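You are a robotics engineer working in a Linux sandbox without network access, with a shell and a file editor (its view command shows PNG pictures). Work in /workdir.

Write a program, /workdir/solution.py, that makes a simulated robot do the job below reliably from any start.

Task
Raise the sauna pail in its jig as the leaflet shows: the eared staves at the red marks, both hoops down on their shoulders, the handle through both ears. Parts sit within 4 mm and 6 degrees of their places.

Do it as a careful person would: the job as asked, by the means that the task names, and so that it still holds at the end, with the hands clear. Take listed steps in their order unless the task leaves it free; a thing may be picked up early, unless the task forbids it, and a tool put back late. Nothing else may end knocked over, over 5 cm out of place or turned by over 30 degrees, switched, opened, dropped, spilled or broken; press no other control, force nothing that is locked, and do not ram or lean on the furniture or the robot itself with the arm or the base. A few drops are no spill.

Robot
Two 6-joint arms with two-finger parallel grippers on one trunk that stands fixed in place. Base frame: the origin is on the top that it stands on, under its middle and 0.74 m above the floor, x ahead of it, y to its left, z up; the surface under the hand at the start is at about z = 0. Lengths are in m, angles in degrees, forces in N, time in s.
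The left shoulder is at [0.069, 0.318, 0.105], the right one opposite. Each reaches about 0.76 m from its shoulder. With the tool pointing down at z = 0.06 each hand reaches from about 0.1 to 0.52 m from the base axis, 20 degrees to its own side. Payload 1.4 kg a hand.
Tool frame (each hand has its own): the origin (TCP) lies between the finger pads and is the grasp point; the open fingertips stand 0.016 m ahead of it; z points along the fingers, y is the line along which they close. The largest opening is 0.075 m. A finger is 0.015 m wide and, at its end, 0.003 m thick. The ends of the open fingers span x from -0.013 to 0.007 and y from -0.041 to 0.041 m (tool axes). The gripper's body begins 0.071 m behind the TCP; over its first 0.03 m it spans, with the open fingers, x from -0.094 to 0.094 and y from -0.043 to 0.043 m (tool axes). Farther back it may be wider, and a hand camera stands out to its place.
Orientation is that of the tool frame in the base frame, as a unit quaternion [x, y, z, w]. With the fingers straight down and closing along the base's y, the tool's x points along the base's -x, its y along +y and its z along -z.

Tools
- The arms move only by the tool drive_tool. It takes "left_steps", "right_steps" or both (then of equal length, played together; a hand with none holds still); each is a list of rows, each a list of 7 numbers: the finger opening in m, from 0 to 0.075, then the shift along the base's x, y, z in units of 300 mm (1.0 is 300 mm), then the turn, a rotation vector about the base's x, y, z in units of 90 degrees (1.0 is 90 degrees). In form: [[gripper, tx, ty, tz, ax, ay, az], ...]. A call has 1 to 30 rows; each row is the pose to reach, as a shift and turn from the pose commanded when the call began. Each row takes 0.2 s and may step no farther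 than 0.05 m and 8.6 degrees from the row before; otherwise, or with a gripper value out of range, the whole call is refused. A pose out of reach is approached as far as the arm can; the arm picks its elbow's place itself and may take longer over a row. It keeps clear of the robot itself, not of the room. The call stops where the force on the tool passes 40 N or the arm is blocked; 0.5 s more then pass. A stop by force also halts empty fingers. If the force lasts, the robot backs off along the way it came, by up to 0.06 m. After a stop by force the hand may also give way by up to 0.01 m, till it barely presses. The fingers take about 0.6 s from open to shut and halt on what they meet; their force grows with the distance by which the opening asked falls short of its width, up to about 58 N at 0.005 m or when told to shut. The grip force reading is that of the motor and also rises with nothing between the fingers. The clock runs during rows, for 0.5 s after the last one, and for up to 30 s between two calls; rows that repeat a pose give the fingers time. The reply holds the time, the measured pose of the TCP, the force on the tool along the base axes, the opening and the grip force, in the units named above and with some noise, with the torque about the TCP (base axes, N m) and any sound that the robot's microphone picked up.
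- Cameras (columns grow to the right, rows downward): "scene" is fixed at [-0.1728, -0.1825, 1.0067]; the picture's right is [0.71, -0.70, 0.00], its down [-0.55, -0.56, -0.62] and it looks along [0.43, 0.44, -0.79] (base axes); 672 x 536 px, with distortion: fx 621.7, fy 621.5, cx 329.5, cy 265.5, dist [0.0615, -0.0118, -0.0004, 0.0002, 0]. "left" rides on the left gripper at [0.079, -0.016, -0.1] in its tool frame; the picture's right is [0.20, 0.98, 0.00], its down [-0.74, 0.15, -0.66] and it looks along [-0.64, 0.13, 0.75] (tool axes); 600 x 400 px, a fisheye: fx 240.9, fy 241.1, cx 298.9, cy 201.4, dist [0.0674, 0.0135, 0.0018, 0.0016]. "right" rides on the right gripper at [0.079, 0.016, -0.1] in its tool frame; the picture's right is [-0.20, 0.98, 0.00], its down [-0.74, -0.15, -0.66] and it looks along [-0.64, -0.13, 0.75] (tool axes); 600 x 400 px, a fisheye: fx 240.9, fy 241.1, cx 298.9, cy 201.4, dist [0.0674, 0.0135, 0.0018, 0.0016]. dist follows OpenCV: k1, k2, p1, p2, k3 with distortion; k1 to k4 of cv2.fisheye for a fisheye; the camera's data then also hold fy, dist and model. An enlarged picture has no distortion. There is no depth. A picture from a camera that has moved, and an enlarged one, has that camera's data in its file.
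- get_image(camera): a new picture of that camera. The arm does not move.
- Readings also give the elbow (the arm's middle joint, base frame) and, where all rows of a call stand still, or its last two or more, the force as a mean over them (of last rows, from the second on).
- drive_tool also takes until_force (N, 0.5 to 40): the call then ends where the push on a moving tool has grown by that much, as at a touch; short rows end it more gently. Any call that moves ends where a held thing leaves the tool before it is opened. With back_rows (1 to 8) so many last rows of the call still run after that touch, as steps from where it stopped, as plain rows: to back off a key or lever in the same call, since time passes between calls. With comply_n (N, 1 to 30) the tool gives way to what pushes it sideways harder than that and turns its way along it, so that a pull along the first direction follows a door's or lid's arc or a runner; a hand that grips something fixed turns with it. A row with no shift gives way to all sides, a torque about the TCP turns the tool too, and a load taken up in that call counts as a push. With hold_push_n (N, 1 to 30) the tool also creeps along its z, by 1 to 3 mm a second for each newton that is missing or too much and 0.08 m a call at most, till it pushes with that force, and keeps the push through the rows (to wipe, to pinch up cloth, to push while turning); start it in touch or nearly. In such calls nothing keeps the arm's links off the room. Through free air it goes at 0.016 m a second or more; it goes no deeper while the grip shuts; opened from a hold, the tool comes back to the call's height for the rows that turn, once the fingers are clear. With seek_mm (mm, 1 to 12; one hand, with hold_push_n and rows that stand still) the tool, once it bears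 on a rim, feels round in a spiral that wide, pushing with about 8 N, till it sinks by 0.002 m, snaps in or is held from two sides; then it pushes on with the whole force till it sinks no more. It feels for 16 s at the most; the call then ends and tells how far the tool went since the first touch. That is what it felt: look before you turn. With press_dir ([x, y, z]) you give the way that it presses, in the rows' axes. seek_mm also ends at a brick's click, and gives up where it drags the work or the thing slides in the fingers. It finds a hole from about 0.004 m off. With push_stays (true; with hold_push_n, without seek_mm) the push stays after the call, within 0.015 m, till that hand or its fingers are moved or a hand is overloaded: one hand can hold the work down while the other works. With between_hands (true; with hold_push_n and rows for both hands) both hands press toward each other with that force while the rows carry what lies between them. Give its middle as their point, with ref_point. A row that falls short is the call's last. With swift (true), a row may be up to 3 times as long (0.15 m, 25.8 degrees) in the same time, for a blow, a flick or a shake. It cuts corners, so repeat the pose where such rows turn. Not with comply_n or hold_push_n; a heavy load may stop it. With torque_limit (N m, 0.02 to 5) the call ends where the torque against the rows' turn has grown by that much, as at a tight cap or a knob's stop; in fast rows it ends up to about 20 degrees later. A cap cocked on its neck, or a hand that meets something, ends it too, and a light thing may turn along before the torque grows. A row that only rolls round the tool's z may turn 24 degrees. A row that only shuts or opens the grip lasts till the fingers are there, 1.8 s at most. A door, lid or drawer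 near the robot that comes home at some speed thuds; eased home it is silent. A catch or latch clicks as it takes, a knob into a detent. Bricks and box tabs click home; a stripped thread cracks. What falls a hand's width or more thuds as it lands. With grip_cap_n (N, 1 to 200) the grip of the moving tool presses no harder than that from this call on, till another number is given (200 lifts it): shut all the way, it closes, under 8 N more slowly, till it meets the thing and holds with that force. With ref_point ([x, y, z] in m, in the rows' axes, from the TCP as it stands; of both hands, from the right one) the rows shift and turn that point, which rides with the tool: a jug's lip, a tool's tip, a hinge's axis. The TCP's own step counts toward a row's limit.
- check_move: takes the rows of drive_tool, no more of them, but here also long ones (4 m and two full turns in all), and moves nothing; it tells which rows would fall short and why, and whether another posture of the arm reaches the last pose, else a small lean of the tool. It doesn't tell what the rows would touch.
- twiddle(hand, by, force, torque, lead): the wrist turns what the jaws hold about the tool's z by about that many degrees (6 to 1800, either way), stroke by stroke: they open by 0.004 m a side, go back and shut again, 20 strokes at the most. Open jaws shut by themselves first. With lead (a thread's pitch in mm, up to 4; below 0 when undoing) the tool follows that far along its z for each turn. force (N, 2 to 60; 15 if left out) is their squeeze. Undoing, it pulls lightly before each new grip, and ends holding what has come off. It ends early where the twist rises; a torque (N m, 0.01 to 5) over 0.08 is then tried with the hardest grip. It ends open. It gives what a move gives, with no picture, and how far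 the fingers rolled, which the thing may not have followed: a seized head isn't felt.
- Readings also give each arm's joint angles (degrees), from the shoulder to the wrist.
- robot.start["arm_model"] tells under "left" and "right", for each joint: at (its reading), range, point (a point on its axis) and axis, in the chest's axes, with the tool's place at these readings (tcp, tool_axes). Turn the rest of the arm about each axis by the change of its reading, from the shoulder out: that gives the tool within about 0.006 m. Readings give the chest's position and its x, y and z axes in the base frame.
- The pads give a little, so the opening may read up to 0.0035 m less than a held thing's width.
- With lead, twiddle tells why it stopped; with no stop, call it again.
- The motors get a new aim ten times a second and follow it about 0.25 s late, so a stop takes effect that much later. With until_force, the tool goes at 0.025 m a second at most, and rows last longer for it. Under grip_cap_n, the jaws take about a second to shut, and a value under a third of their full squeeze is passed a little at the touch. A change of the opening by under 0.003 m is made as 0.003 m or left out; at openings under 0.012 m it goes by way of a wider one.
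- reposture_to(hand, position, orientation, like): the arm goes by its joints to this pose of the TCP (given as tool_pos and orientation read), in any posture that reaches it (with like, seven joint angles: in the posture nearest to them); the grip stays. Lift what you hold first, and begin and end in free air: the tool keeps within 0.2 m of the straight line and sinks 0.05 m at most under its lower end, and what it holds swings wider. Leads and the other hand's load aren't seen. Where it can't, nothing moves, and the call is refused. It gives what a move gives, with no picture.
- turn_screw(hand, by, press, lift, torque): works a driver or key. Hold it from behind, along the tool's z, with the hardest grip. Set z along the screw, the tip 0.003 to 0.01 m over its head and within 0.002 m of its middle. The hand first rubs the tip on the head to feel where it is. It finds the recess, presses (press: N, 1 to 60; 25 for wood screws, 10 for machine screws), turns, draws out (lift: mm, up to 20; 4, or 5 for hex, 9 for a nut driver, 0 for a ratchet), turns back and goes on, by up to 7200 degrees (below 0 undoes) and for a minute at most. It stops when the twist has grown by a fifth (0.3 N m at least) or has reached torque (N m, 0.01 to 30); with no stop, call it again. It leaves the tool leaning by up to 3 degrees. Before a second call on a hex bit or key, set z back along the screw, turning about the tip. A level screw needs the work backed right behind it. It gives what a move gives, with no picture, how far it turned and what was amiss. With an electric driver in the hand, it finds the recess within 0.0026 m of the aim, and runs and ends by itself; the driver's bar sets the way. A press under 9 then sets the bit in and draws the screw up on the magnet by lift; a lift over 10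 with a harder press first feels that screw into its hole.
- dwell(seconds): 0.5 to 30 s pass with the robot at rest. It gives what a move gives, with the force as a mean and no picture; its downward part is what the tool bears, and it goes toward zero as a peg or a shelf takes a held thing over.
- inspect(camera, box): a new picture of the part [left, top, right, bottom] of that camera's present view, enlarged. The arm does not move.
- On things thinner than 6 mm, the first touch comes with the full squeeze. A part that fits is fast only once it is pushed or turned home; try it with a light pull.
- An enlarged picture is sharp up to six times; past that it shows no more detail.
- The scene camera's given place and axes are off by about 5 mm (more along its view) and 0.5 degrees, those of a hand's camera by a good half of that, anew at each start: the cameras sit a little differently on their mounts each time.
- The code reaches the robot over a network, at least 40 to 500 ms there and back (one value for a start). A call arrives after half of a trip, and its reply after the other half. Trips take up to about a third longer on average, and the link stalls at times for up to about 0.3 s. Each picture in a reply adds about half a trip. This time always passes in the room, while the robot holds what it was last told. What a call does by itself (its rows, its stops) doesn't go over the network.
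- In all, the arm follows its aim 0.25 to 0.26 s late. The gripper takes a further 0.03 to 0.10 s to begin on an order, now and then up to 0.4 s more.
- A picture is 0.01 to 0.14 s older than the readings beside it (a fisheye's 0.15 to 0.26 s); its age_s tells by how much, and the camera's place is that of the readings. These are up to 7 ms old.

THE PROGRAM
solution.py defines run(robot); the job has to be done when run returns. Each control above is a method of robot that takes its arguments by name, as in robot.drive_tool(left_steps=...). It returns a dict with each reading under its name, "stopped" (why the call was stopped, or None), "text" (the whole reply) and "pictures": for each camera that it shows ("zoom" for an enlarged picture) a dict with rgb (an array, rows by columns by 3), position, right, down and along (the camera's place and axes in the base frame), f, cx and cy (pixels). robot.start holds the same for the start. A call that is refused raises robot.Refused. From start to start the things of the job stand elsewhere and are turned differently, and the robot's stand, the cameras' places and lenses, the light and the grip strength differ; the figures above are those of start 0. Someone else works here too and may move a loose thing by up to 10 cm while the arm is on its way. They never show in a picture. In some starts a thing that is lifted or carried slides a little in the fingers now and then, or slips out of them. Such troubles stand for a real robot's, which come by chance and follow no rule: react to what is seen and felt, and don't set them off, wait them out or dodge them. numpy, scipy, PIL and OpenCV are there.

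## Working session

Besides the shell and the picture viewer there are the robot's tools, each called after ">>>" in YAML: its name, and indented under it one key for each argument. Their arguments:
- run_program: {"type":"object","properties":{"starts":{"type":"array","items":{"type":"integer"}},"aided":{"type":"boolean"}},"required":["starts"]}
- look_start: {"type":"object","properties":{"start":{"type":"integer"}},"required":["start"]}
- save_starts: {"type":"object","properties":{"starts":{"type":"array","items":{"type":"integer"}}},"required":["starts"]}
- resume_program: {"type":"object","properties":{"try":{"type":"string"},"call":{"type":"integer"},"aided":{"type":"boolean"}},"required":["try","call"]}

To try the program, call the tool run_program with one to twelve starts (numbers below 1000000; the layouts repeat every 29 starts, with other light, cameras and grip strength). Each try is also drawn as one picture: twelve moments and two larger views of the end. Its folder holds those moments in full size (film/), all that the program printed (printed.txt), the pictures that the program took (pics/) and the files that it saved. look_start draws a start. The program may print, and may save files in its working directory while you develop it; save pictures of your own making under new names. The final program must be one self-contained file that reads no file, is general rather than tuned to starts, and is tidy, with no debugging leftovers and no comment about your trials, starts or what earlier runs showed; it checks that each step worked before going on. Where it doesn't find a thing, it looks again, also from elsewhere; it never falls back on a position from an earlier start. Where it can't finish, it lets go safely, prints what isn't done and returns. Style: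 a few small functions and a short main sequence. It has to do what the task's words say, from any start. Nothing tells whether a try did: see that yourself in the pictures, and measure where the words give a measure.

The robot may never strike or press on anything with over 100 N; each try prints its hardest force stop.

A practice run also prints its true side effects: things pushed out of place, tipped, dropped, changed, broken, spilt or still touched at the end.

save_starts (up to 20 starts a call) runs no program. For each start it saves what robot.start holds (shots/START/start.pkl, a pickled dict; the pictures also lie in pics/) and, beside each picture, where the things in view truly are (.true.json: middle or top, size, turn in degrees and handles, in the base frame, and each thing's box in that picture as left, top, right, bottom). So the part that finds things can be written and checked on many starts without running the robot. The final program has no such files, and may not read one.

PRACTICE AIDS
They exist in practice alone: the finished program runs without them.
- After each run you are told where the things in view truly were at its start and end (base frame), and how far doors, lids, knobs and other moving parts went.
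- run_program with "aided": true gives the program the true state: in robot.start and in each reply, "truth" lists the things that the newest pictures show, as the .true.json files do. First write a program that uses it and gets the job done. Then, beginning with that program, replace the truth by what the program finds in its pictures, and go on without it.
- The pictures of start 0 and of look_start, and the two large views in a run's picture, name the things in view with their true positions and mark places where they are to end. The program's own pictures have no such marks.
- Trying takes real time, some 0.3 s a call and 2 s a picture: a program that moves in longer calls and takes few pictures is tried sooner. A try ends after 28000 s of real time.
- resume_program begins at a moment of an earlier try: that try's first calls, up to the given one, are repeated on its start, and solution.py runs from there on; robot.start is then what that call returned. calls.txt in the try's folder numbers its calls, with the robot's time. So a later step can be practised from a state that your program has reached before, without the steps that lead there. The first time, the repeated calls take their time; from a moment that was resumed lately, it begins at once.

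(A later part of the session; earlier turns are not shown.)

```bash
cd /workdir; ls; ls src old; cat build.sh; wc -l src/*.py
```

```text
AB.pkl
__pycache__
ana1.py
ana2.py
ana3.py
b_all.py
b_jig.py
b_parts.py
b_stave.py
ba0.pkl
ba0.py
ba1.pkl
ba1.py
ba2.py
build.sh
bundle.py
cams.pkl
cfg.json
dev.py
dev_solution.py
fing.py
fing2.py
geo0.py
gs.pkl
held.pkl
kin.py
mont.py
old
ov.sh
pail.py
pics
runs
scenecams.pkl
shots
snap.pkl
solution.py
src
start0
t1.py
t2.py
t_ag.py
t_b1.py
t_blk.py
t_body.py
t_cf.py
t_ck.py
t_cl.py
t_cmp.py
t_cover.py
t_d1.py
t_d2.py
t_d3.py
t_dr.py
t_e1.py
t_e2.py
t_e3.py
t_e4.py
t_e5.py
t_e6.py
t_e7.py
t_end.py
t_ff.py
t_ff2.py
t_g4.py
t_gam.py
t_grasp.py
t_grasp2.py
t_grasp3.py
t_gs.py
t_h1.py
t_h2.py
t_h3.py
t_h4.py
t_h5.py
t_hand.py
t_hd.py
t_hg.py
t_hoop.py
t_hp.py
t_hr.py
t_hs.py
t_lead.py
t_lead2.py
t_lead3.py
t_leaf.py
t_leaf2.py
t_leaf3.py
t_lim.py
t_look.py
t_m2.py
t_m3.py
t_m4.py
t_m5.py
t_mock.py
t_off.py
t_pic.py
t_pin.py
t_pk.py
t_pk2.py
t_post.py
t_press.py
t_q.py
t_rod.py
t_rod2.py
t_rod3.py
t_rod4.py
t_rt.py
t_scene.py
t_scene2.py
t_seat.py
t_seat2.py
t_servo.py
t_sh2.py
t_sh3.py
t_show.py
t_sl.py
t_snap.py
t_st.py
t_sv.py
t_sv2.py
t_sv3.py
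t_thr.py
t_v.py
v
vis0.py
x_drop.py
x_glide.py
x_metro.py
x_pinch.py
x_reach.py
x_show.py
x_snap.py
old:
pail_040.py
pail_042.py
pail_043.py
solution_037.py
src_023
src_024
src_025
src_030
src_031
src_033
src_035
src_036
src_037
src_040
src_042
src_043

src:
a_geo.py
b_models.py
c_vision.py
d_arm.py
e_cell.py
f_find.py
g_job.py
z_dev.py
#!/bin/sh
cd /workdir; cat src/[a-y]_*.py > pail.py; cat pail.py src/z_dev.py > solution.py
[ -n "$1" ] && echo "$1" > cfg.json; python3 -m py_compile solution.py
  143 src/a_geo.py
  108 src/b_models.py
  144 src/c_vision.py
  231 src/d_arm.py
  152 src/e_cell.py
  111 src/f_find.py
  366 src/g_job.py
  120 src/z_dev.py
 1375 total
```

```bash
cd /workdir; cat pail.py | sed -n 1,520p
```

```text
"""Raise the sauna pail in its jig with the left arm.

Lengths are in mm and angles in degrees. Poses are 4x4 matrices in the jig's frame: the origin
lies under the jig's middle and the red marks lie on the y axis. Models of the parts are fitted
to the edges in the hand camera's pictures; the same fits keep the arm's own errors calibrated.
"""
import contextlib
import functools
import itertools

import cv2
import numpy as np
from numpy.linalg import inv, norm
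from scipy.ndimage import gaussian_filter1d
from scipy.spatial import ConvexHull
from scipy.spatial.transform import Rotation

RNG = np.random.default_rng(0)


class Trouble(Exception):
    """A step that could not be done."""


def require(condition, complaint):
    if not condition:
        raise Trouble(complaint)


# ---------------------------------------------------------------- poses

def frame(x=0, y=0, z=0, rx=0, ry=0, rz=0):
    """The pose with this position and rotation vector."""
    pose = np.eye(4)
    pose[:3, :3] = cv2.Rodrigues(np.radians([rx, ry, rz]))[0]
    pose[:3, 3] = x, y, z
    return pose


def offset(a, b):
    """The shift and the rotation vector that lead from pose b to pose a."""
    turn = cv2.Rodrigues(a[:3, :3] @ b[:3, :3].T)[0].ravel()
    return np.r_[a[:3, 3] - b[:3, 3], np.degrees(turn)]


def moved(pose, step):
    """The pose after a shift and a turn about its own origin, both in the outer axes."""
    result = frame(0, 0, 0, *step[3:]) @ pose
    result[:3, 3] = pose[:3, 3] + step[:3]
    return result


def near(pose, goal, distance, angle):
    miss = offset(pose, goal)
    return norm(miss[:3]) < distance and norm(miss[3:]) < angle


def raised(pose, height):
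    return frame(z=height) @ pose


def apply(pose, points):
    return points @ pose[:3, :3].T + pose[:3, 3]


def unit(vectors):
    return vectors / (norm(vectors, axis=-1, keepdims=True) + 1e-12)


# ---------------------------------------------------------------- shapes

def trace(points, closed=True, radius=0, spacing=4):
    """Samples along a polyline, as rows of position, direction and radius (for a rod's outline)."""
    points = np.array(points, float)
    ends = np.roll(points, -1, axis=0) if closed else points[1:]
    rows = []
    for a, b in zip(points, ends):
        count = int(norm(b - a) / spacing) + 1
        rows += [[*(a + (b - a) * (i + 0.5) / count), *unit(b - a), radius] for i in range(count)]
    return np.array(rows)


def arc(radius, z, count=120, start=0, end=360):
    angles = np.radians(np.linspace(start, end, count, endpoint=end - start < 360))
    return np.c_[radius * np.cos(angles), radius * np.sin(angles), np.full(count, z)]


def circle(radius, z):
    return trace(arc(radius, z, max(24, int(radius * 1.6))))


def decagon(apothem, z):
    return arc(apothem / np.cos(np.radians(18)), z, 10)


def rectangle(x0, x1, y0, y1, z):
    return np.array([(x0, y0, z), (x1, y0, z), (x1, y1, z), (x0, y1, z)], float)


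def box(x0, x1, y0, y1, z0, z1):
    return rectangle(x0, x1, y0, y1, z0), rectangle(x0, x1, y0, y1, z1)


def ring(inner, outer, z0, z1):
    """A ring as a list of convex blocks."""
    return [[np.r_[arc(inner + 0.4, z, 2, a, a + 15), arc(outer, z, 2, a + 15, a)] for z in (z0, z1)]
            for a in range(0, 360, 15)]


class Part:
    """A rigid thing: convex blocks (each a lower and an upper outline) and the edges that show."""

    def __init__(self, name, blocks, edges=(), pose=np.eye(4)):
        self.name, self.pose = name, pose
        self.edges = np.vstack([np.zeros((0, 7)), *edges])
        hulls = [np.unique(ConvexHull(np.vstack(b)).equations.round(4), axis=0) for b in blocks]
        self.planes = np.array([np.resize(h, (max(map(len, hulls)), 4)) for h in hulls])
        lines = [line for block in blocks for line in (*block, *zip(*block))]
        wire = np.vstack([np.r_[trace(line, len(line) > 2)[:, :3], line] for line in lines])
        self.wire = wire[np.unique((wire / 2.5).round(), axis=0, return_index=True)[1]]
        self.middle, self.half = (wire.max(0) + wire.min(0)) / 2, np.ptp(wire, axis=0) / 2

    def distance(self, points, limit):
        """The least distance of these points (in the part's frame) from the part, up to a limit."""
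        points = points[(abs(points - self.middle) < self.half + limit).all(1)]
        return (self.planes[..., :3] @ points.T + self.planes[..., 3:]).max(1).min(initial=limit)

    def hides(self, eye, points):
        """Which of the points (in the part's frame) the part hides from the eye."""
        height = self.planes[..., :3] @ eye[:, None] + self.planes[..., 3:] + 0.3
        slope = self.planes[..., :3] @ (points - eye).T + 1e-9
        entry = np.where(slope < 0, -height / slope, 0).max(1)
        leave = np.where(slope > 0, -height / slope, 1).min(1)
        return ((entry > 0) & (entry < np.minimum(leave, 1))).any(0)


def gap(a, pose_a, b, pose_b, limit):
    """The clearance between two parts, up to a limit."""
    a_in_b = inv(pose_b) @ pose_a
    if (abs(apply(a_in_b, a.middle) - b.middle) > b.half + abs(a_in_b[:3, :3]) @ a.half + limit).any():
        return limit
    return min(b.distance(apply(a_in_b, a.wire), limit), a.distance(apply(inv(a_in_b), b.wire), limit))


# ---------------------------------------------------------------- the kit and the hand

FLOOR, PLATFORM, RIM = 12, 22, 28          # the jig's groove floor, middle and ring
INSIDE, STAVE_TOP, HOLE = 66, 125, 168.5   # a stave's inner face, top and ear hole
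ON_TABLE = (5, 5, 1, 0.3, 0.3, 4)          # the spread of a first guess at a level thing's pose
CRADLE = (140, -415, 27)                   # where the cradle holds the handle's near end
SLOTS = [(x, y) for y in (170, -170) for x in (-74, -22, 30, 82, 134)]
MOUNT = frame(79, -16.4, -100.8)
MOUNT[:3, :3] = [[0.2037, -0.7380, -0.6433], [0.9790, 0.1535, 0.1339], [0, -0.6571, 0.7538]]


class Piece(Part):
    """A part of the pail, with its width in the fingers, how loosely it lies and how it may be turned."""

    def __init__(self, name, blocks, edges, width, spread, turns=(), pose=np.eye(4)):
        super().__init__(name, blocks, edges, pose)
        self.width, self.spread, self.turns = width, spread, turns


def make_jig():
    """The jig with its two racks and the handle's cradle."""
    blocks = [box(-99.9, 99.9, -99.9, 99.9, 0, FLOOR - 0.6), (decagon(65.6, 0), decagon(65.6, PLATFORM)),
              *ring(82.5, 96, 0, RIM), box(125, 155, -384, -266, 0, 19)]
    edges = [trace(blocks[0][1]), trace(blocks[1][1]), circle(96, RIM), circle(83.55, RIM)]
    edges += [trace(rectangle(-16, 16, 84.5 * s, 94.65 * s, RIM)) for s in (1, -1)]
    for y in (170, -170):
        blocks.append(box(-98, 158, y - 35, y + 35, 0, RIM))
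        edges.append(trace(blocks[-1][1]))
    edges += [trace(rectangle(x - 8.3, x + 8.3, y - 26.3, y + 26.3, RIM)) for x, y in SLOTS]
    return Part("jig", blocks, edges)


def make_leaflet():
    face = [(0, -210, 0), (0, 210, 0), (140, 210, 270), (140, -210, 270)]
    tent = rectangle(0, 200, -210, 210, 0), rectangle(140, 144, -210, 210, 270)
    return Part("leaflet", [tent], [trace(face)])


def in_rack(slot):
    return frame(SLOTS[slot][0] + 7.4, SLOTS[slot][1], 6.2, rz=180)


def make_stave(eared, pose):
    """The origin is the middle of the foot's inner edge; x points out of the pail."""
    def outline(radius, z, inner=INSIDE):
        flat = [(inner, 0.321 * inner, z), (inner, -0.321 * inner, z)]
        return np.r_[arc(radius, z, 7, -17.83, 17.83), flat] - (INSIDE, 0, 0)
    steps = [(80.8, 2, 32), (77.7, 32, 92), (74.2, 92, 122.5)]
    blocks = [(outline(r, z0), outline(r, z1)) for r, z0, z1 in steps]
    blocks += [(outline(78.8, 0, INSIDE + 2), blocks[0][0]), (blocks[2][1], outline(72, STAVE_TOP))]
    edges = [trace(cut[:7], False) for block in blocks[:3] for cut in block]
    edges += [trace([low[i], high[i]], False) for low, high in blocks[:3] for i in (0, 6, 7, 8)]
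    edges += [trace(blocks[0][0][7:], False), trace(blocks[4][1])]
    edges += [trace(cut[side], False, spacing=1) for cut in (blocks[3][0], blocks[4][1]) for side in ([6, 7], [8, 0])]
    if eared:
        head = [(0, -16, STAVE_TOP), *[(0, y, 174 + z) for z, y, _ in arc(16, 0, 11, -90, 90)], (0, 16, STAVE_TOP)]
        blocks.append((np.array(head), np.add(head, (7, 0, 0))))
        edges += [trace(face[side], False) for face in blocks[-1] for side in (slice(2), slice(-2, None))]
        edges += [trace([(x, y, HOLE + z) for y, z, _ in arc(7.65, 0, 24)]) for x in (0, 7)]
    return Piece("eared stave" if eared else "plain stave", blocks, edges, 8, (1.1, 0.3, 0.3, 0.05, 0.2, 0.6), pose=pose)


def make_bottom():
    blocks = [(decagon(65.6, 0), decagon(65.6, 11.5)), (arc(11.2, 11.5, 12), arc(11.2, 48.5, 12))]
    edges = [trace(blocks[0][0]), trace(blocks[0][1])]
    edges += [trace([(0, 0, 13), (0, 0, 46)], False, r, spacing=2) for r in (10.7, -10.7)]
    return Piece("bottom", blocks, edges, 22, ON_TABLE, range(0, 36, 6))


def make_hoop(name, inner, height):
    edges = [circle(r, z) for r in (inner, inner + 1.8) for z in (0, height)]
    hoop = Piece(name, ring(inner, inner + 1.8, 0, height), edges, 2, (5, 5, 1, 0.3, 0.3, 0.01), [0])
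    hoop.inner, hoop.height = inner, height
    return hoop


def make_handle():
    """The origin is the middle of the near end; the rod runs along y."""
    cuts = [arc(radius, y, 16)[:, [0, 2, 1]] for y, radius in ((0, 5.1), (2, 7), (178, 7), (180, 5.1))]
    edges = [trace([(0, 2, 0), (0, 178, 0)], False, r, spacing=2) for r in (7, -7)]
    edges += [trace(cut, spacing=1.5) for cut in cuts]
    return Piece("handle", list(zip(cuts, cuts[1:])), edges, 14, (3, 3, 1, 0.3, 0.01, 2), range(-15, 16, 3))


def make_body(x, y, z):
    """The robot's own post and the base of the left arm, whose shoulder is at this place."""
    post = [(decagon(65, 0), decagon(65, 35)), (decagon(25, 0), decagon(25, 450))]
    return [Part("post", post), Part("arm base", [box(x - 65, x + 65, y - 75, y + 75, z - 60, z + 130)])]


@functools.cache
def make_hand(opening):
    """The gripper and its camera in the tool's frame."""
    profile = [(16, -8, 5, 3), (1, -21, 5, 5.2), (-14, -33, 5, 8.6), (-26, -50, 5, 13.4),
               (-40, -94, 6, 19.5), (-65, -96, 8, 22)]
    blocks = [box(-96, 8, -43, 43, -101, -65), box(-80, -8, -36, 36, -200, -101),
              box(66, 106, -36, 4, -124, -81), box(-15, 70, -26, -6, -135, -108)]
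    edges = []
    for side in (1, -1):
        y = opening / 2
        cuts = [rectangle(x0, x1, side * y, side * (y + thick), z) for z, x0, x1, thick in profile]
        blocks += zip(cuts, cuts[1:])
        outer = [(4.45, 4.59, 13), (4.51, 6.56, 2), (4.46, 8.79, -10), (4.84, 14.63, -25), (4.94, 21.95, -43)]
        inner = [(-13.58, 1.62, 12), (-21.49, 1.62, 3), (-27.32, 1.62, -6), (-33.44, 1.62, -15)]
        edges += [trace(np.add(line, (0, y, 0)) * (1, side, 1), False) for line in (outer, inner)]
    return Part("hand", blocks, edges)


# ---------------------------------------------------------------- pictures

class View:
    """A picture and its lens. Points and edges are given in the camera's frame.

    Whoever takes the picture sets world and tool: the jig's and the left tool's pose in that frame.
    """

    def __init__(self, picture):
        self.fisheye = picture.get("model") == "fisheye"
        self.bend = picture.get("dist", [0])[:4 if self.fisheye else 2]
        self.focal = np.array([picture["f"], picture.get("fy", picture["f"])])
        self.centre = np.array([picture["cx"], picture["cy"]])
        self.stated = frame(*np.multiply(picture["position"], 1000))
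        self.stated[:3, :3] = np.transpose([picture[k] for k in ("right", "down", "along")])
        self.world = self.tool = inv(self.stated)
        self.image = cv2.GaussianBlur(picture["rgb"].astype(np.float32) + 25, (0, 0), 0.7)

    def project(self, points):
        flat = points[..., :2] / np.maximum(points[..., 2:], 1)
        radius = norm(flat, axis=-1, keepdims=True) + 1e-9
        angle = np.arctan(radius) if self.fisheye else np.minimum(radius, 1.2)
        stretch = np.polyval([*self.bend[::-1], 1], angle ** 2)
        return flat / radius * angle * stretch * self.focal + self.centre

    def inside(self, pixels):
        framed = ((pixels > 4) & (pixels < np.subtract(self.image.shape[1::-1], 5))).all(-1)
        return framed & (norm(pixels - self.centre, axis=-1) < (285 if self.fisheye else np.inf))

    def outline(self, edges, pose):
        """The points, pixels and pixel normals of a part's edge samples."""
        points, along = apply(pose, edges[:, :3]), edges[:, 3:6] @ pose[:3, :3].T
        points = points + edges[:, 6:] * unit(np.cross(along, points))
        pixels = self.project(points)
        return points, pixels, unit(self.project(points + 0.1 * along) - pixels)[:, ::-1] * (1, -1)

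    def contrast(self, pixels, normals, reach):
        """The colour contrast across each edge sample, in half-pixel steps to either side."""
        steps = np.arange(-reach - 1, reach + 1.1, 0.5)[:, None, None]
        beside = np.array([-1.5, 0, 1.5])[:, None] * (normals[:, ::-1] * (1, -1))[:, None, None]
        grid = pixels[:, None, None] + steps * normals[:, None, None] + beside
        grid = grid.reshape(len(pixels), -1, 2).astype(np.float32)
        colour = cv2.remap(self.image, grid, None, cv2.INTER_LINEAR, borderMode=cv2.BORDER_REPLICATE)
        colour = colour.reshape(len(pixels), -1, 3, 3).mean(2)
        return norm((colour[:, 2:] - colour[:, :-2]) / colour.mean(1, keepdims=True), axis=2)

    def visible(self, edges, pose, scenery):
        """The edge samples that none of the scenery (pairs of part and pose) hides."""
        points, pixels, _ = self.outline(edges, pose)
        shown = self.inside(pixels) & (points[:, 2] > 10)
        for part, place in scenery:
            back = inv(place)
            shown[shown] = ~part.hides(back[:3, 3], apply(back, points[shown]))
        return edges[shown]


def best_shift(contrast, slopes):
    """The change of parameters, of unit spread, that lays the edges on most contrast."""
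    _, sizes, axes = np.linalg.svd(slopes, full_matrices=False)
    axes = axes[:6]
    slopes = slopes @ axes.T
    mean, cov = np.zeros(len(axes)), np.eye(len(axes))
    for _ in range(6):
        tries = RNG.multivariate_normal(mean, cov, 1500)
        blur = np.median(np.sqrt(np.sum(slopes @ cov * slopes, axis=1)))
        soft = gaussian_filter1d(np.minimum(contrast, 0.2), max(1, blur / 2), axis=1)
        index = np.clip(2 * tries @ slopes.T + soft.shape[1] / 2, 0, soft.shape[1] - 1).astype(int)
        score = soft[np.arange(len(soft)), index].mean(1) - 0.0003 * np.sum(tries ** 2, axis=1)
        best = tries[np.argsort(-score)[:40]]
        mean, cov = best.mean(0), 1.3 * np.cov(best.T)
    return mean @ axes


def nearest_edges(contrast, reach):
    """How far off the nearest clear edge lies from each sample, and whether there is one."""
    steps = np.arange(-reach, reach + 0.1, 0.5)
    before, here, after = contrast[:, :-2], contrast[:, 1:-1], contrast[:, 2:]
    peaks = (here > after) & (here >= before) & (here > 0.03)
    score = peaks * np.minimum(here, 0.15) * np.exp(-(steps / reach) ** 2)
    between = 0.25 * (before - after) / np.minimum(before - 2 * here + after, -1e-9)
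    return (steps + between)[np.arange(len(score)), score.argmax(1)], peaks.any(1)


def fit(view, part, place, cov, scenery, fewest=15):
    """Fit parameters, of prior covariance cov, on which the part's pose place(parameters) depends.

    Returns the parameters, their covariance and the share of the part's edges that were found.
    """
    root = np.linalg.cholesky(cov)
    eye = np.eye(len(cov))
    guess = np.zeros(len(cov))
    for scale, reach in [(1, 0), (0.5, 0), (0.25, 0), (0, 3), (0, 2), (0, 2)]:
        pose = place(root @ guess)
        edges = view.visible(part.edges, pose, scenery(pose))
        if len(edges) < fewest:
            return root @ guess, cov, 0
        edges = RNG.permutation(edges)[:400 if scale else 1000]
        _, pixels, normals = view.outline(edges, pose)
        shifted = [view.outline(edges, place(root @ (guess + 0.01 * e)))[1] for e in eye]
        slopes = 100 * np.sum((shifted - pixels) * normals, axis=2).T
        spread = scale * np.median(norm(slopes, axis=1))
        if spread > 1:
            contrast = view.contrast(pixels, normals, min(60, int(3 * spread) + 3))
            guess += scale * best_shift(contrast, scale * slopes)
        elif reach:
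            misses, found = nearest_edges(view.contrast(pixels, normals, reach), reach)
            step = 0 * guess
            for _ in range(6):
                weights = found / (1 + (4 * (misses - slopes @ step) / reach) ** 2) * 16 / np.sqrt(len(edges))
                information = eye + slopes.T * weights @ slopes
                step = np.linalg.solve(information, slopes.T * weights @ misses - guess)
            guess += step
    share = np.mean(found & (abs(misses - slopes @ step) < 0.7))
    return root @ guess, root @ inv(information) @ root.T, share


def scan(view, part, spots, attitudes, count=3):
    """The likeliest poses of a part that lies at one of the spots in one of the attitudes."""
    across, down = (cv2.Sobel(np.log(view.image), cv2.CV_32F, *d) / 8 for d in ((1, 0), (0, 1)))
    angles = np.arange(12) * np.pi / 12
    maps = np.array([norm(across * np.cos(a) + down * np.sin(a), axis=2) for a in angles])
    maps = np.clip(maps - 2 * np.roll(maps, 6, axis=0), 0, 0.08)
    maps = np.array([cv2.GaussianBlur(cv2.dilate(m, np.ones((3, 3))), (0, 0), 1) for m in maps])
    spots = spots[view.inside(view.project(apply(view.world, spots)))]
    spots, which = np.tile(spots, (len(attitudes), 1)), np.repeat(range(len(attitudes)), len(spots))
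    scores = np.zeros(len(spots))
    for i, edge in enumerate(RNG.permutation(part.edges)[:150]):
        if i % 15 == 14:
            keep = np.argsort(-scores)[:max(2000, len(scores) // 3)]
            spots, which, scores = spots[keep], which[keep], scores[keep]
        edges = np.array([[*apply(pose, edge[:3]), *pose[:3, :3] @ edge[3:6], edge[6]] for pose in attitudes])[which]
        edges[:, :3] += spots
        _, pixels, normals = view.outline(edges, view.world)
        seen = view.inside(pixels)
        column, row = pixels[seen].round().astype(int).T
        scores[seen] += maps[np.round(np.arctan2(*normals[seen].T[::-1]) * 12 / np.pi).astype(int) % 12, row, column]
    poses = []
    while scores.any() and len(poses) < count:
        best = scores.argmax()
        poses.append(frame(*spots[best]) @ attitudes[which[best]])
        scores[norm(spots - spots[best], axis=1) < 30] = 0
    return poses


# ---------------------------------------------------------------- the arm

JOINTS = [0, 1, 3, 4, 5, 6]
BACKLASH = np.array([0.15, 0.03, 0, 0.05, 0.07, 0.05])
FRICTION = np.array([0.4, 0.85, 0.8, 0.6, 0.7, 0.5])      # how far an aim leads a moving joint
LOAD = np.array([0, 3, 0, 0, 0, 0])                       # how that grows per metre of the hand's lever
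LEAD_RANGE = (-1.2, -2.2, -1.8, -3.2, -1.6, -1.3), (1, 2.2, 1.4, 1.4, 1.5, 1.4)
SAG = np.array([0, 0.5, 0, 4, 12, 4])                     # degrees per metre of the hand's lever
STRIDE = np.array([7, 8, 7, 5, 5, 3])                     # about the mm that a degree moves the hand
ROW = np.array([300, 300, 300, 90, 90, 90])


class Arm:
    """The left arm: its kinematics, its errors and a servo that works against joint friction.

    The errors are those of the base's pose, the joints' zeros, their sag and the camera's mount.
    """

    def __init__(self, robot, base):
        start, model = robot.start, robot.start["arm_model"]["left"]
        self.robot, self.base = robot, base
        self.zero, self.limits = np.array(model["at"])[JOINTS], np.array(model["range"])[JOINTS].T
        self.limits[0, 2] = 25                            # the elbow is never stretched out
        self.pivots = 1000 * (np.array(model["point"])[JOINTS] + start["chest position"])
        self.axes = unit(np.array(model["axis"])[JOINTS])
        self.tool = frame(*1000 * np.add(model["tcp"], start["chest position"]))
        self.tool[:3, :3] = np.linalg.multi_dot(np.linalg.svd(np.transpose(model["tool_axes"]))[::2])
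        self.error = np.zeros(24)
        self.cov = np.diag(np.square([15, 15, 6, 1, 1, 1, 1, 1, 1, 1.2, 2, 2,
                                      0.01, 1, 1, 3, 4, 4, 2.3, 2.3, 2.3, 0.25, 0.25, 0.25]))
        self.lead = np.array([-FRICTION, FRICTION])
        self.aim, self.opening = self.tool, 75
        self.motor, self.slack, self.trail = self.zero, np.zeros(6), []
        self.read(start)

    def chain(self, q):
        """The tool's pose and the joints' axes and pivots in the base frame, by the drawing."""
        pose, axes, pivots = np.eye(4), [], []
        for axis, pivot, angle in zip(self.axes, self.pivots, q - self.zero):
            axes.append(pose[:3, :3] @ axis)
            pivots.append(apply(pose, pivot))
            step = frame(0, 0, 0, *axis * angle)
            step[:3, 3] = pivot - step[:3, :3] @ pivot
            pose = pose @ step
        return pose @ self.tool, axes, np.array(pivots)

    def nominal(self, q):
        """The tool's pose in the base frame by the drawing, and its Jacobian."""
        pose, axes, pivots = self.chain(q)
        return pose, np.c_[np.radians(np.cross(axes, pose[:3, 3] - pivots)), axes].T

    def spine(self, q):
        """Points along the middle of the arm, from above the shoulder to the wrist."""
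        pivots = apply(frame(*self.error[:6]) @ self.base, self.chain(q)[2])
        return np.linspace(pivots[1:-1], pivots[2:], 9).transpose(1, 0, 2).reshape(-1, 3)[5:]

    def levers(self, q):
        """The lever, in metres, with which the hand's weight pulls on each joint."""
        pose, slopes = self.nominal(q)
        return -(np.degrees(slopes[2]) + np.cross(slopes[3:].T, pose[:3, :3] @ (-35, 0, -90))[:, 2]) / 1000

    def pose(self, q=None, change=0):
        """The tool's true pose, now or at the joint angles q, with the errors changed by so much."""
        q, error = self.q if q is None else q, self.error + change
        bent = q + error[6:12] + (SAG + error[12:18]) * self.levers(q)
        return frame(*error[:6]) @ self.base @ self.nominal(bent)[0]

    def mount(self, change=0):
        return MOUNT @ frame(*(self.error + change)[18:])

    def slopes(self, q):
        return np.kron(np.eye(2), self.base[:3, :3]) @ self.nominal(q)[1]

    def solve(self, goal, q=None):
        """The joint angles for a pose of the tool, or None where it is out of reach."""
        if q is None:
            local = inv(self.base) @ goal
            bearing = np.degrees(np.arctan2(*(local[:3, 3] - self.pivots[0])[1::-1]))
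            roll = np.degrees(np.arctan2(-local[0, 1], local[1, 1])) - bearing
            q = np.array([-bearing, 20, 80, 70, 90, (roll + 180) % 360 - 180])
        for _ in range(25):
            miss = offset(goal, self.pose(q))
            if norm(miss) < 0.02:
                return q if self.leeway(q) > 1 else None
            step = np.linalg.solve(self.slopes(q), miss)
            q = q + step * min(1, 20 / abs(step).max())
        return None

    def leeway(self, q):
        return min((q - self.limits[0]).min(), (self.limits[1] - q).min())

    def read(self, reply):
        """Take in the readings; the tool's position refines the rounded joint angles."""
        motor = np.array(reply["left_joint angles"])[JOINTS]
        pose, slopes = self.nominal(motor)
        miss, slopes = 1000 * np.array(reply["left_tool_pos"]) - pose[:3, 3], slopes[:3]
        motor += slopes.T @ np.linalg.solve(slopes @ slopes.T + 8 * np.eye(3), miss)
        self.slack = np.clip(self.slack + (self.motor - motor) / 0.15, -1, 1)
        self.motor, self.q = motor, motor + BACKLASH * self.slack
        self.trail.append(self.q)
        self.width, self.force = 1000 * reply["left_opening"], np.array(reply["left_contact_force"])

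    def drive(self, aims, **options):
        """Command these joint angles one after the other, as rows of poses."""
        poses = [self.aim]
        for aim in aims:
            last, step = poses[-1], offset(self.nominal(aim)[0], poses[-1])
            count = int(max(norm(step[:3]) / 45, norm(step[3:]) / 8)) + 1
            poses += [moved(last, step * (i + 1) / count) for i in range(count)]
        for first in range(1, len(poses), 30):
            rows = [[self.opening / 1000, *(offset(p, self.aim) / ROW).tolist()] for p in poses[first:first + 30]]
            reply = self.robot.drive_tool(left_steps=rows, **options)
            self.aim = poses[first + len(rows) - 1]
            self.read(reply)
            if reply["stopped"]:
                self.aim = self.nominal(self.motor)[0]
                return require(abs(self.motor - aims[-1]).max() < 5, "the arm was stopped: " + reply["stopped"])

    def follow(self, path, learn=True):
        """Drive through joint angles; each aim leads its joint by what friction takes."""
        ways = np.clip(np.diff([self.q, *path], axis=0) / 0.03, -1, 1)
        friction = (self.lead[1] - self.lead[0]) / 2 + LOAD * (self.levers(path[-1]) - 0.25)
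        aims = np.clip(path + self.lead.mean(0) + ways * friction, *self.limits + [[0.3], [-0.3]])
        self.drive([*aims, aims[-1]])
```

```bash
cd /workdir; cat pail.py | sed -n 520,900p
```

```text
        self.drive([*aims, aims[-1]])
        driven = np.flatnonzero(abs(ways[-1]) == 1)
        if len(path) > 1:
            self.slack[driven] = -ways[-1, driven]
            self.q = self.motor + BACKLASH * self.slack
        if learn:
            self.lead[(ways[-1, driven] > 0).astype(int), driven] += np.clip((path[-1] - self.q)[driven], -0.5, 0.5) / 2
            self.lead = np.clip(self.lead, *LEAD_RANGE)

    def rest(self, opening=None):
        """Stand with no pull on the joints, and set the fingers' opening."""
        self.opening = self.opening if opening is None else opening
        self.drive([self.motor + self.lead.mean(0)] * (1 if opening is None else 5))

    def recover(self):
        """Command the arm anew to where it stands: an aim that the robot cuts short shifts all later ones."""
        self.read(self.robot.dwell(seconds=1))
        self.lead, pose = (self.lead + (-FRICTION, FRICTION)) / 2, self.nominal(self.motor)[0]
        with contextlib.suppress(self.robot.Refused):
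            self.read(self.robot.reposture_to(hand="left", position=(pose[:3, 3] / 1000).tolist(),
                                              orientation=Rotation.from_matrix(pose[:3, :3]).as_quat().tolist(),
                                              like=np.insert(self.motor, 2, 0).tolist()))
            self.aim = pose

    def line(self, goal, stride=6, learn=True):
        """Move the tool along a straight line."""
        start, path = self.pose(), [self.q]
        step = offset(goal, start)
        count = int(norm(step * (1, 1, 1, 3, 3, 3)) / stride) + 1
        for i in range(count):
            path.append(self.solve(moved(start, step * (i + 1) / count), path[-1]))
            require(path[-1] is not None, "a pose is out of reach")
        self.follow(np.array(path[1:]), learn)

    def glide(self, goal, point=np.eye(4), stride=3):
        """Take a frame that rides on the tool to the goal in short steps, each from where it has got to."""
        start = self.pose() @ point
        step = offset(goal, start)
        count = int(norm(step[:3]) / stride) + 1
        for i in range(count):
            target = moved(start, step * (i + 1) / count)
            self.line(target @ inv(point), np.inf)
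            require(offset(target, self.pose() @ point)[:3] @ unit(step[:3]) < stride + 2, "the way is blocked")

    @contextlib.contextmanager
    def way_back(self):
        """If what follows fails, take the tool back along the way it went."""
        self.trail = [self.q]
        try:
            yield
        except Trouble:
            self.follow(np.array(self.trail[::-1]), False)
            raise

    def settle(self, goal, point=np.eye(4), weights=(1, 1, 1, 1.5, 1.5, 1.5), tolerance=0.7):
        """Bring a frame that rides on the tool to the goal, moving as few joints as will do."""
        def miss(q):
            return weights * offset(inv(goal) @ self.pose(q) @ point, np.eye(4))

        misses = []
        for attempt in range(14):
            now = miss(self.q)
            misses.append(norm(now))
            if misses[-1] < tolerance * max(1, attempt / 4):
                break
            require(attempt < 4 or min(misses[-3:]) < 6, "the way is blocked")
            slopes = np.transpose([100 * (miss(self.q + 0.01 * e) - now) for e in np.eye(6)])
            options = []
            for used in list(itertools.product((0, 1), repeat=6))[1:]:
                step = -np.linalg.lstsq(slopes * used, now, rcond=None)[0]
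                options.append((np.sum((now + slopes @ step) ** 2) + np.sum((0.06 * slopes * used) ** 2), step))
            step = min(options, key=lambda option: option[0])[1]
            self.follow(np.array([np.clip(self.q + step, *(self.limits + [[1], [-1]]))]))
        return norm(miss(self.q))


def route(start, goal, free):
    """Joint angles from start to goal along which free(q) holds (RRT-connect, then shortcuts)."""
    def steps(a, b):
        return np.linspace(a, b, int(norm((b - a) * STRIDE) / 8) + 2)[1:]

    def grow(tree, target):
        nearest = np.argmin([norm((branch[-1] - target) * STRIDE) for branch in tree])
        way = list(itertools.takewhile(free, steps(tree[nearest][-1], target)))
        tree += [tree[nearest] + [q] for q in way[:0:-5][::-1]]
        return tree[nearest] + [target] if way and np.allclose(way[-1], target) else None

    trees, low, high = ([[start]], [[goal]]), np.minimum(start, goal), np.maximum(start, goal)
    for attempt in range(1500):
        side = attempt % 2
        if attempt:
            spread = np.array([10, 15, 20, 25, 15, 15]) * min(2, 0.5 + attempt / 60)
            grow(trees[side], RNG.uniform(low - spread, high + spread))
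        joined = grow(trees[1 - side], trees[side][-1][-1])
        if joined:
            path = trees[side][-1] + joined[-2::-1]
            path = path[::-1] if side else path
            break
    else:
        raise Trouble("no free way was found")
    path = np.vstack([start, *[steps(a, b) for a, b in zip(path, path[1:])]])
    for _ in range(25 if attempt else 0):
        i, j = sorted(RNG.choice(len(path), 2, replace=False))
        if all(map(free, RNG.permutation(steps(path[i], path[j])))):
            path = np.vstack([path[:i + 1], steps(path[i], path[j]), path[j + 1:]])
    return path[:0:-2][::-1]


# ---------------------------------------------------------------- the workplace

DOWN = frame(ry=180)
DRIFT = np.diag(np.square([0] * 6 + [0.06] * 6 + [0] * 12))
SCENE_PLAY = (0.1, 0.1, 3, 0.05, 0.05, 0.1)               # the doubt about the scene camera's pose
GIRTH = 36                                                # the radius of the arm's links
FOUND = 0.6                                               # the share of its edges by which a thing counts as seen


def best_of(fits):
    return max(fits, key=lambda entry: entry[0], default=(0, np.eye(4)))


def looking(arm, x, y, z, lean, roll=0, swing=0):
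    """A tool pose at this place that leans away from the arm's base, or swung aside from that."""
    bearing = np.degrees(np.arctan2(*((x, y, z) - apply(arm.base, arm.pivots[0]))[1::-1]))
    return frame(x, y, z, rz=bearing + swing) @ frame(ry=-lean) @ frame(rz=roll) @ DOWN


def reachable(arm, goal, point=np.eye(4)):
    """The goal for a frame that rides on the tool, leaned away from the arm's base as far as the wrist needs."""
    x, y = unit(goal[:2, 3] - apply(arm.base, arm.pivots[0])[:2])
    poses = (moved(goal, lean * np.array([0, 0, 0, y, -x, 0])) for lean in range(40))
    return next((pose for pose in poses if arm.solve(raised(pose, 5) @ inv(point)) is not None), goal)


class Cell:
    """What stands where, what the left hand holds, and the means to look and to move among it.

    The poses of the hand and of what it holds are given in the tool's frame.
    """

    def __init__(self, robot):
        self.robot, self.arm, self.hand, self.held = robot, Arm(robot, np.eye(4)), make_hand(75), None
        self.jig, self.bottom, self.handle = make_jig(), make_bottom(), make_handle()
        self.staves = [make_stave(slot in (4, 9), in_rack(slot)) for slot in range(10)]
        self.hoops = [make_hoop("broad hoop", 78.9, 22), make_hoop("narrow hoop", 75.75, 14)]
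        self.ears, self.parts = {-1: self.staves[9], 1: self.staves[4]}, [self.jig, *self.staves]
        self.body = make_body(*self.arm.pivots[0])
        self.view = self.scene = View(robot.start["pictures"]["scene"])
        self.source = self.grip = self.play = self.width = None     # where and how the held piece was taken
        self.fallen = None

    def riders(self):
        return [(part, part.pose) for part in (self.hand, self.held) if part]

    def scenery(self, part, pose, world):
        """All things with their poses in the camera's frame; the one part takes this pose."""
        things = [(p, world @ p.pose) for p in self.parts] + [(p, self.view.tool @ at) for p, at in self.riders()]
        return [(p, at) for p, at in things if p is not part] + [(part, pose)]

    def picture(self, camera):
        return View(self.robot.get_image(camera=camera)["pictures"][camera])

    def look(self, *viewpoint):
        """Take a picture with the hand camera and calibrate the arm on the jig in it."""
        arm = self.arm
        if viewpoint:
            self.travel(reachable(arm, looking(arm, *viewpoint)), 25)
        self.view = self.picture("left")
        self.view.tool, arm.cov = inv(arm.mount()), arm.cov + DRIFT
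        return self.calibrate(self.jig, lambda z: inv(arm.pose(change=z) @ arm.mount(z)),
                              lambda pose: self.scenery(self.jig, pose, pose))

    def calibrate(self, part, place, scenery=lambda pose: []):
        arm = self.arm
        for doubt in (0, 20 * DRIFT):
            change, cov, share = fit(self.view, part, place, arm.cov + doubt, scenery)
            if share > FOUND:
                arm.error, arm.cov = arm.error + change, cov
                break
        self.view.world = inv(arm.pose() @ arm.mount())
        return share > FOUND

    def align(self, view, world, part, spread):
        """Adopt a picture of another camera, whose pose is corrected on a part that it shows."""
        self.view, view.tool = view, world @ self.arm.pose()
        change, _, share = fit(view, part, lambda z: frame(*z) @ world @ part.pose, np.diag(np.square(spread)),
                               lambda pose: self.scenery(part, pose, pose @ inv(part.pose)))
        view.world = frame(*change) @ world
        view.tool = view.world @ self.arm.pose()
        return share > 0.45

    def enlarge(self, camera, wide, point, half, part, spread):
        """The same for an enlarged picture round a point, of a camera that has not moved since its wide one."""
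        u, v = wide.project(apply(wide.world, point)).astype(int).tolist()
        close = View(self.robot.inspect(camera=camera, box=[u - half, v - half, u + half, v + half])["pictures"]["zoom"])
        return self.align(close, close.world @ wide.stated @ wide.world, part, spread)

    def overview(self, point):
        return self.enlarge("scene", self.scene, point, 110, self.jig, SCENE_PLAY)

    def measure(self, part, guess, spread, fewest=15):
        """The share of a part's edges found in the last picture, and its pose, from a guess of this spread."""
        view = self.view

        def pose(z):
            return frame(*z) @ guess if part is self.held else guess @ frame(*z)
        change, _, share = fit(view, part, lambda z: (view.tool if part is self.held else view.world) @ pose(z),
                               np.diag(np.square(spread)), lambda at: self.scenery(part, at, view.world), fewest)
        return share, pose(change)

    def locate(self, part, spread, least=FOUND, guesses=()):
        """Correct a part's pose by the last picture, starting from it or from the guesses; whether it was seen."""
        share, pose = best_of(self.measure(part, guess, spread, 55) for guess in guesses or [part.pose])
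        if share > least:
            part.pose = pose
        return share > least

    def clearance(self, q, riders, limit, skip=()):
        """How near the arm and the riders (parts with their poses in the tool's frame) come to anything."""
        pose, spine = self.arm.pose(q), self.arm.spine(q)
        parts = [part for part in self.parts if part not in skip]
        for part in parts:
            limit = part.distance(apply(inv(part.pose), spine), limit + GIRTH) - GIRTH
        for rider, place in riders:
            place = pose @ place
            limit = min(limit, (rider.wire @ place[2, :3]).min() + place[2, 3])
            for part in (*parts, *self.body):
                if limit > 0:
                    limit = gap(rider, place, part, part.pose, limit)
        return limit

    def room(self, pose, opening, skip=()):
        """How well a pose of the tool, and the way up from it, keep from things and from the joints' limits."""
        total = 0
        for height in (0, 20, 45):
            q = self.arm.solve(raised(pose, height))
            if q is None:
                return -np.inf
            room = self.clearance(q, [(make_hand(opening), np.eye(4))], 30, skip)
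            total -= 1 / max(0.01, min(room, 1.5 * self.arm.leeway(q)))
        return total

    def travel(self, goal, margin=10):
        """Take the tool to a pose by a way that keeps the margin, as far as the ends allow."""
        arm, riders = self.arm, self.riders()
        ends = [arm.q, arm.solve(goal)]
        require(ends[1] is not None, "a pose is out of reach")
        room = [self.clearance(q, riders, margin) for q in ends]

        def free(q):
            away = [max(0, norm((q - end) * STRIDE) - 40) for end in ends]
            need = min(margin, *[min(0.6 * r, r - 1) + 0.1 * d for r, d in zip(room, away)])
            return arm.leeway(q) > 0.5 and self.clearance(q, riders, need + 1) > need
        arm.follow(route(*ends, free))

    def set_fingers(self, opening):
        self.arm.rest(opening)
        self.hand = make_hand(round(self.arm.width, 1))


# ---------------------------------------------------------------- finding things

TABLE_VIEWS = [(-30, -270, 250, 28, -20), (-100, 250, 250, 20, 0), (0, -260, 250, 28, -60),
               (60, 200, 250, 28, 0), (-180, -320, 250, 28, 30), (-120, 320, 250, 28, -30)]
PAIL_VIEWS = [(-20, -160, 220, 40, 60), (-20, 160, 220, 40, -40)]
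HANDLE_VIEW = (-100, -10, 260, 40, -20)
SHOWING = (-140, -160, 260, 50, 80)                       # turns a held stave's face to the scene camera
SLANTS = [frame(rz=turn) @ frame(y=-80, rx=tilt) @ frame(y=80) for turn in range(0, 360, 20) for tilt in (9, 15, 21, 28)]


def grid(middle, reach, spacing=4):
    steps = np.arange(-reach, reach, spacing)
    return np.array([(x, y, 0) for x in steps for y in steps], float) + middle


def turned(angles):
    return [frame(rz=angle) for angle in angles]


def search(cell, part, spots, attitudes, spread=ON_TABLE):
    """The best fit of a part in the last picture: the share of its edges found, and its pose."""
    guesses = scan(cell.view, part, spots, attitudes)
    return best_of(cell.measure(part, guess, spread, len(part.edges) / 3) for guess in guesses)


def find_station(cell):
    """Find the jig and the leaflet in the scene picture; if the arm is in the way, raise and swing it."""
    arm, leaflet, parts = cell.arm, make_leaflet(), cell.parts
    for swing in (0, -35, 70, 0):
        cell.view, cell.parts = cell.picture("scene"), []
        cell.view.tool = cell.view.world @ arm.pose()
        share, pose = search(cell, cell.jig, grid(arm.pivots[0] * (1, 1, 0) + (350, 0, 0), 350, 5), turned(range(-8, 9, 4)))
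        leaflet_share, leaflet.pose = search(cell, leaflet, grid(pose[:3, 3] + (400, 0, 0), 280, 5), turned(range(-12, 13, 3)))
        cell.parts = parts
        if min(share, leaflet_share) > 0.48:
            break
        arm.line(reachable(arm, looking(arm, *arm.pose()[:2, 3], 250, 25)))
        arm.follow(np.linspace(arm.q, arm.q + (swing, 0, 0, 0, 0, 0), 20))
    else:
        raise Trouble("the jig and its leaflet were not found")
    arm.base, leaflet.pose, cell.scene.world = inv(pose), inv(pose) @ leaflet.pose, cell.view.world @ pose
    for part in cell.body:
        part.pose = arm.base
    cell.parts.append(leaflet)


def calibrate_arm(cell):
    """Look at the jig and at the fingers in several postures, then round the table."""
    seen = 0
    for viewpoint in ((), (-70, 0, 250, 25, 0), (-30, -40, 250, 25, -80), (-30, 40, 250, 25, 80)):
        seen += cell.look(*viewpoint)
        cell.calibrate(cell.hand, lambda z: inv(cell.arm.mount(z)))
    require(seen > 1, "the hand camera does not find the jig")
    for viewpoint in TABLE_VIEWS[:2]:
        cell.look(*viewpoint)
        for piece in (cell.bottom, *cell.hoops, cell.handle):
            if piece not in cell.parts:
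                spot(cell, piece)


def spot(cell, piece):
    """Search the last picture for a loose piece, and note it if it is there."""
    spots = grid(CRADLE, 60, 3) if piece is cell.handle else grid((0, 0, 0), 550)
    share, pose = search(cell, piece, spots, turned(piece.turns), piece.spread)
    if share > (0.5 if piece in cell.hoops else FOUND):
        piece.pose = pose
        cell.parts.append(piece)


def spot_fallen(cell, hoop):
    """Search scene pictures for a fallen hoop, which may lie on a rack or lean on something."""
    spots = grid(hoop.pose[:3, 3] * (1, 1, 0), 200)
    spots, hoop.spread = spots[norm(spots, axis=1) > 110], (4, 4, 4, 2, 2, 0.01)
    for viewpoint in sorted(TABLE_VIEWS[:2], key=lambda place: place[1] * hoop.pose[1, 3]):
        cell.look(*viewpoint)
        cell.align(cell.picture("scene"), cell.scene.world, cell.jig, SCENE_PLAY)
        for attitudes, tilt in (([frame(), frame(z=RIM)], 0.3), (SLANTS, 2)):
            share, pose = search(cell, hoop, spots, attitudes, (4, 4, 1, tilt, tilt, 0.01))
            if share > FOUND:
                hoop.pose = pose
                return cell.parts.append(hoop)


def find(cell, piece):
    """Look for a piece from one place after another, first near where it last was."""
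    for viewpoint in sorted(TABLE_VIEWS, key=lambda place: norm(place[:3] - piece.pose[:3, 3])):
        if piece not in cell.parts:
            cell.look(*viewpoint)
            spot(cell, piece)
    require(piece in cell.parts, f"the {piece.name} was not found")


def confirm(cell, piece, least):
    """Look at a piece again; if it ought to show and does not, forget its place."""
    cell.look()
    first = cell.measure(piece, piece.pose, piece.spread, 70)
    share, pose = best_of([first, cell.measure(piece, first[1], piece.spread, 70)])
    if share > least:
        piece.pose = pose
    elif share:
        cell.parts.remove(piece)
        raise Trouble(f"the {piece.name} is not where it was")


def sightings(cell, piece, spread, guesses, viewpoints=((), *PAIL_VIEWS, HANDLE_VIEW)):
    """The poses at which the hand's and the scene camera find a piece, from one viewpoint after another."""
    for viewpoint in viewpoints:
        for picture in (lambda: cell.look(*viewpoint), lambda: cell.overview(guesses[0][:3, 3])):
            if picture() and cell.locate(piece, spread, 0.45, guesses):
                yield piece.pose

# ---------------------------------------------------------------- handling

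LOOSE = (0.4, 0.7, 0.4, 1.2, 0.15, 1.5)    # how a piece may shift and turn in the tool's frame
FIRM = (0.4, 0.3, 0.4, 0.5, 0.15, 0.4)     # the same for a stave, once it has been seen there
SLIDE = np.array([3, 0, 3, 0, 3, 0])


def backed(arm, pose, distance):
    """A pose of the tool drawn back upward, in the plane between the fingers."""
    across = pose[:3, 1]
```

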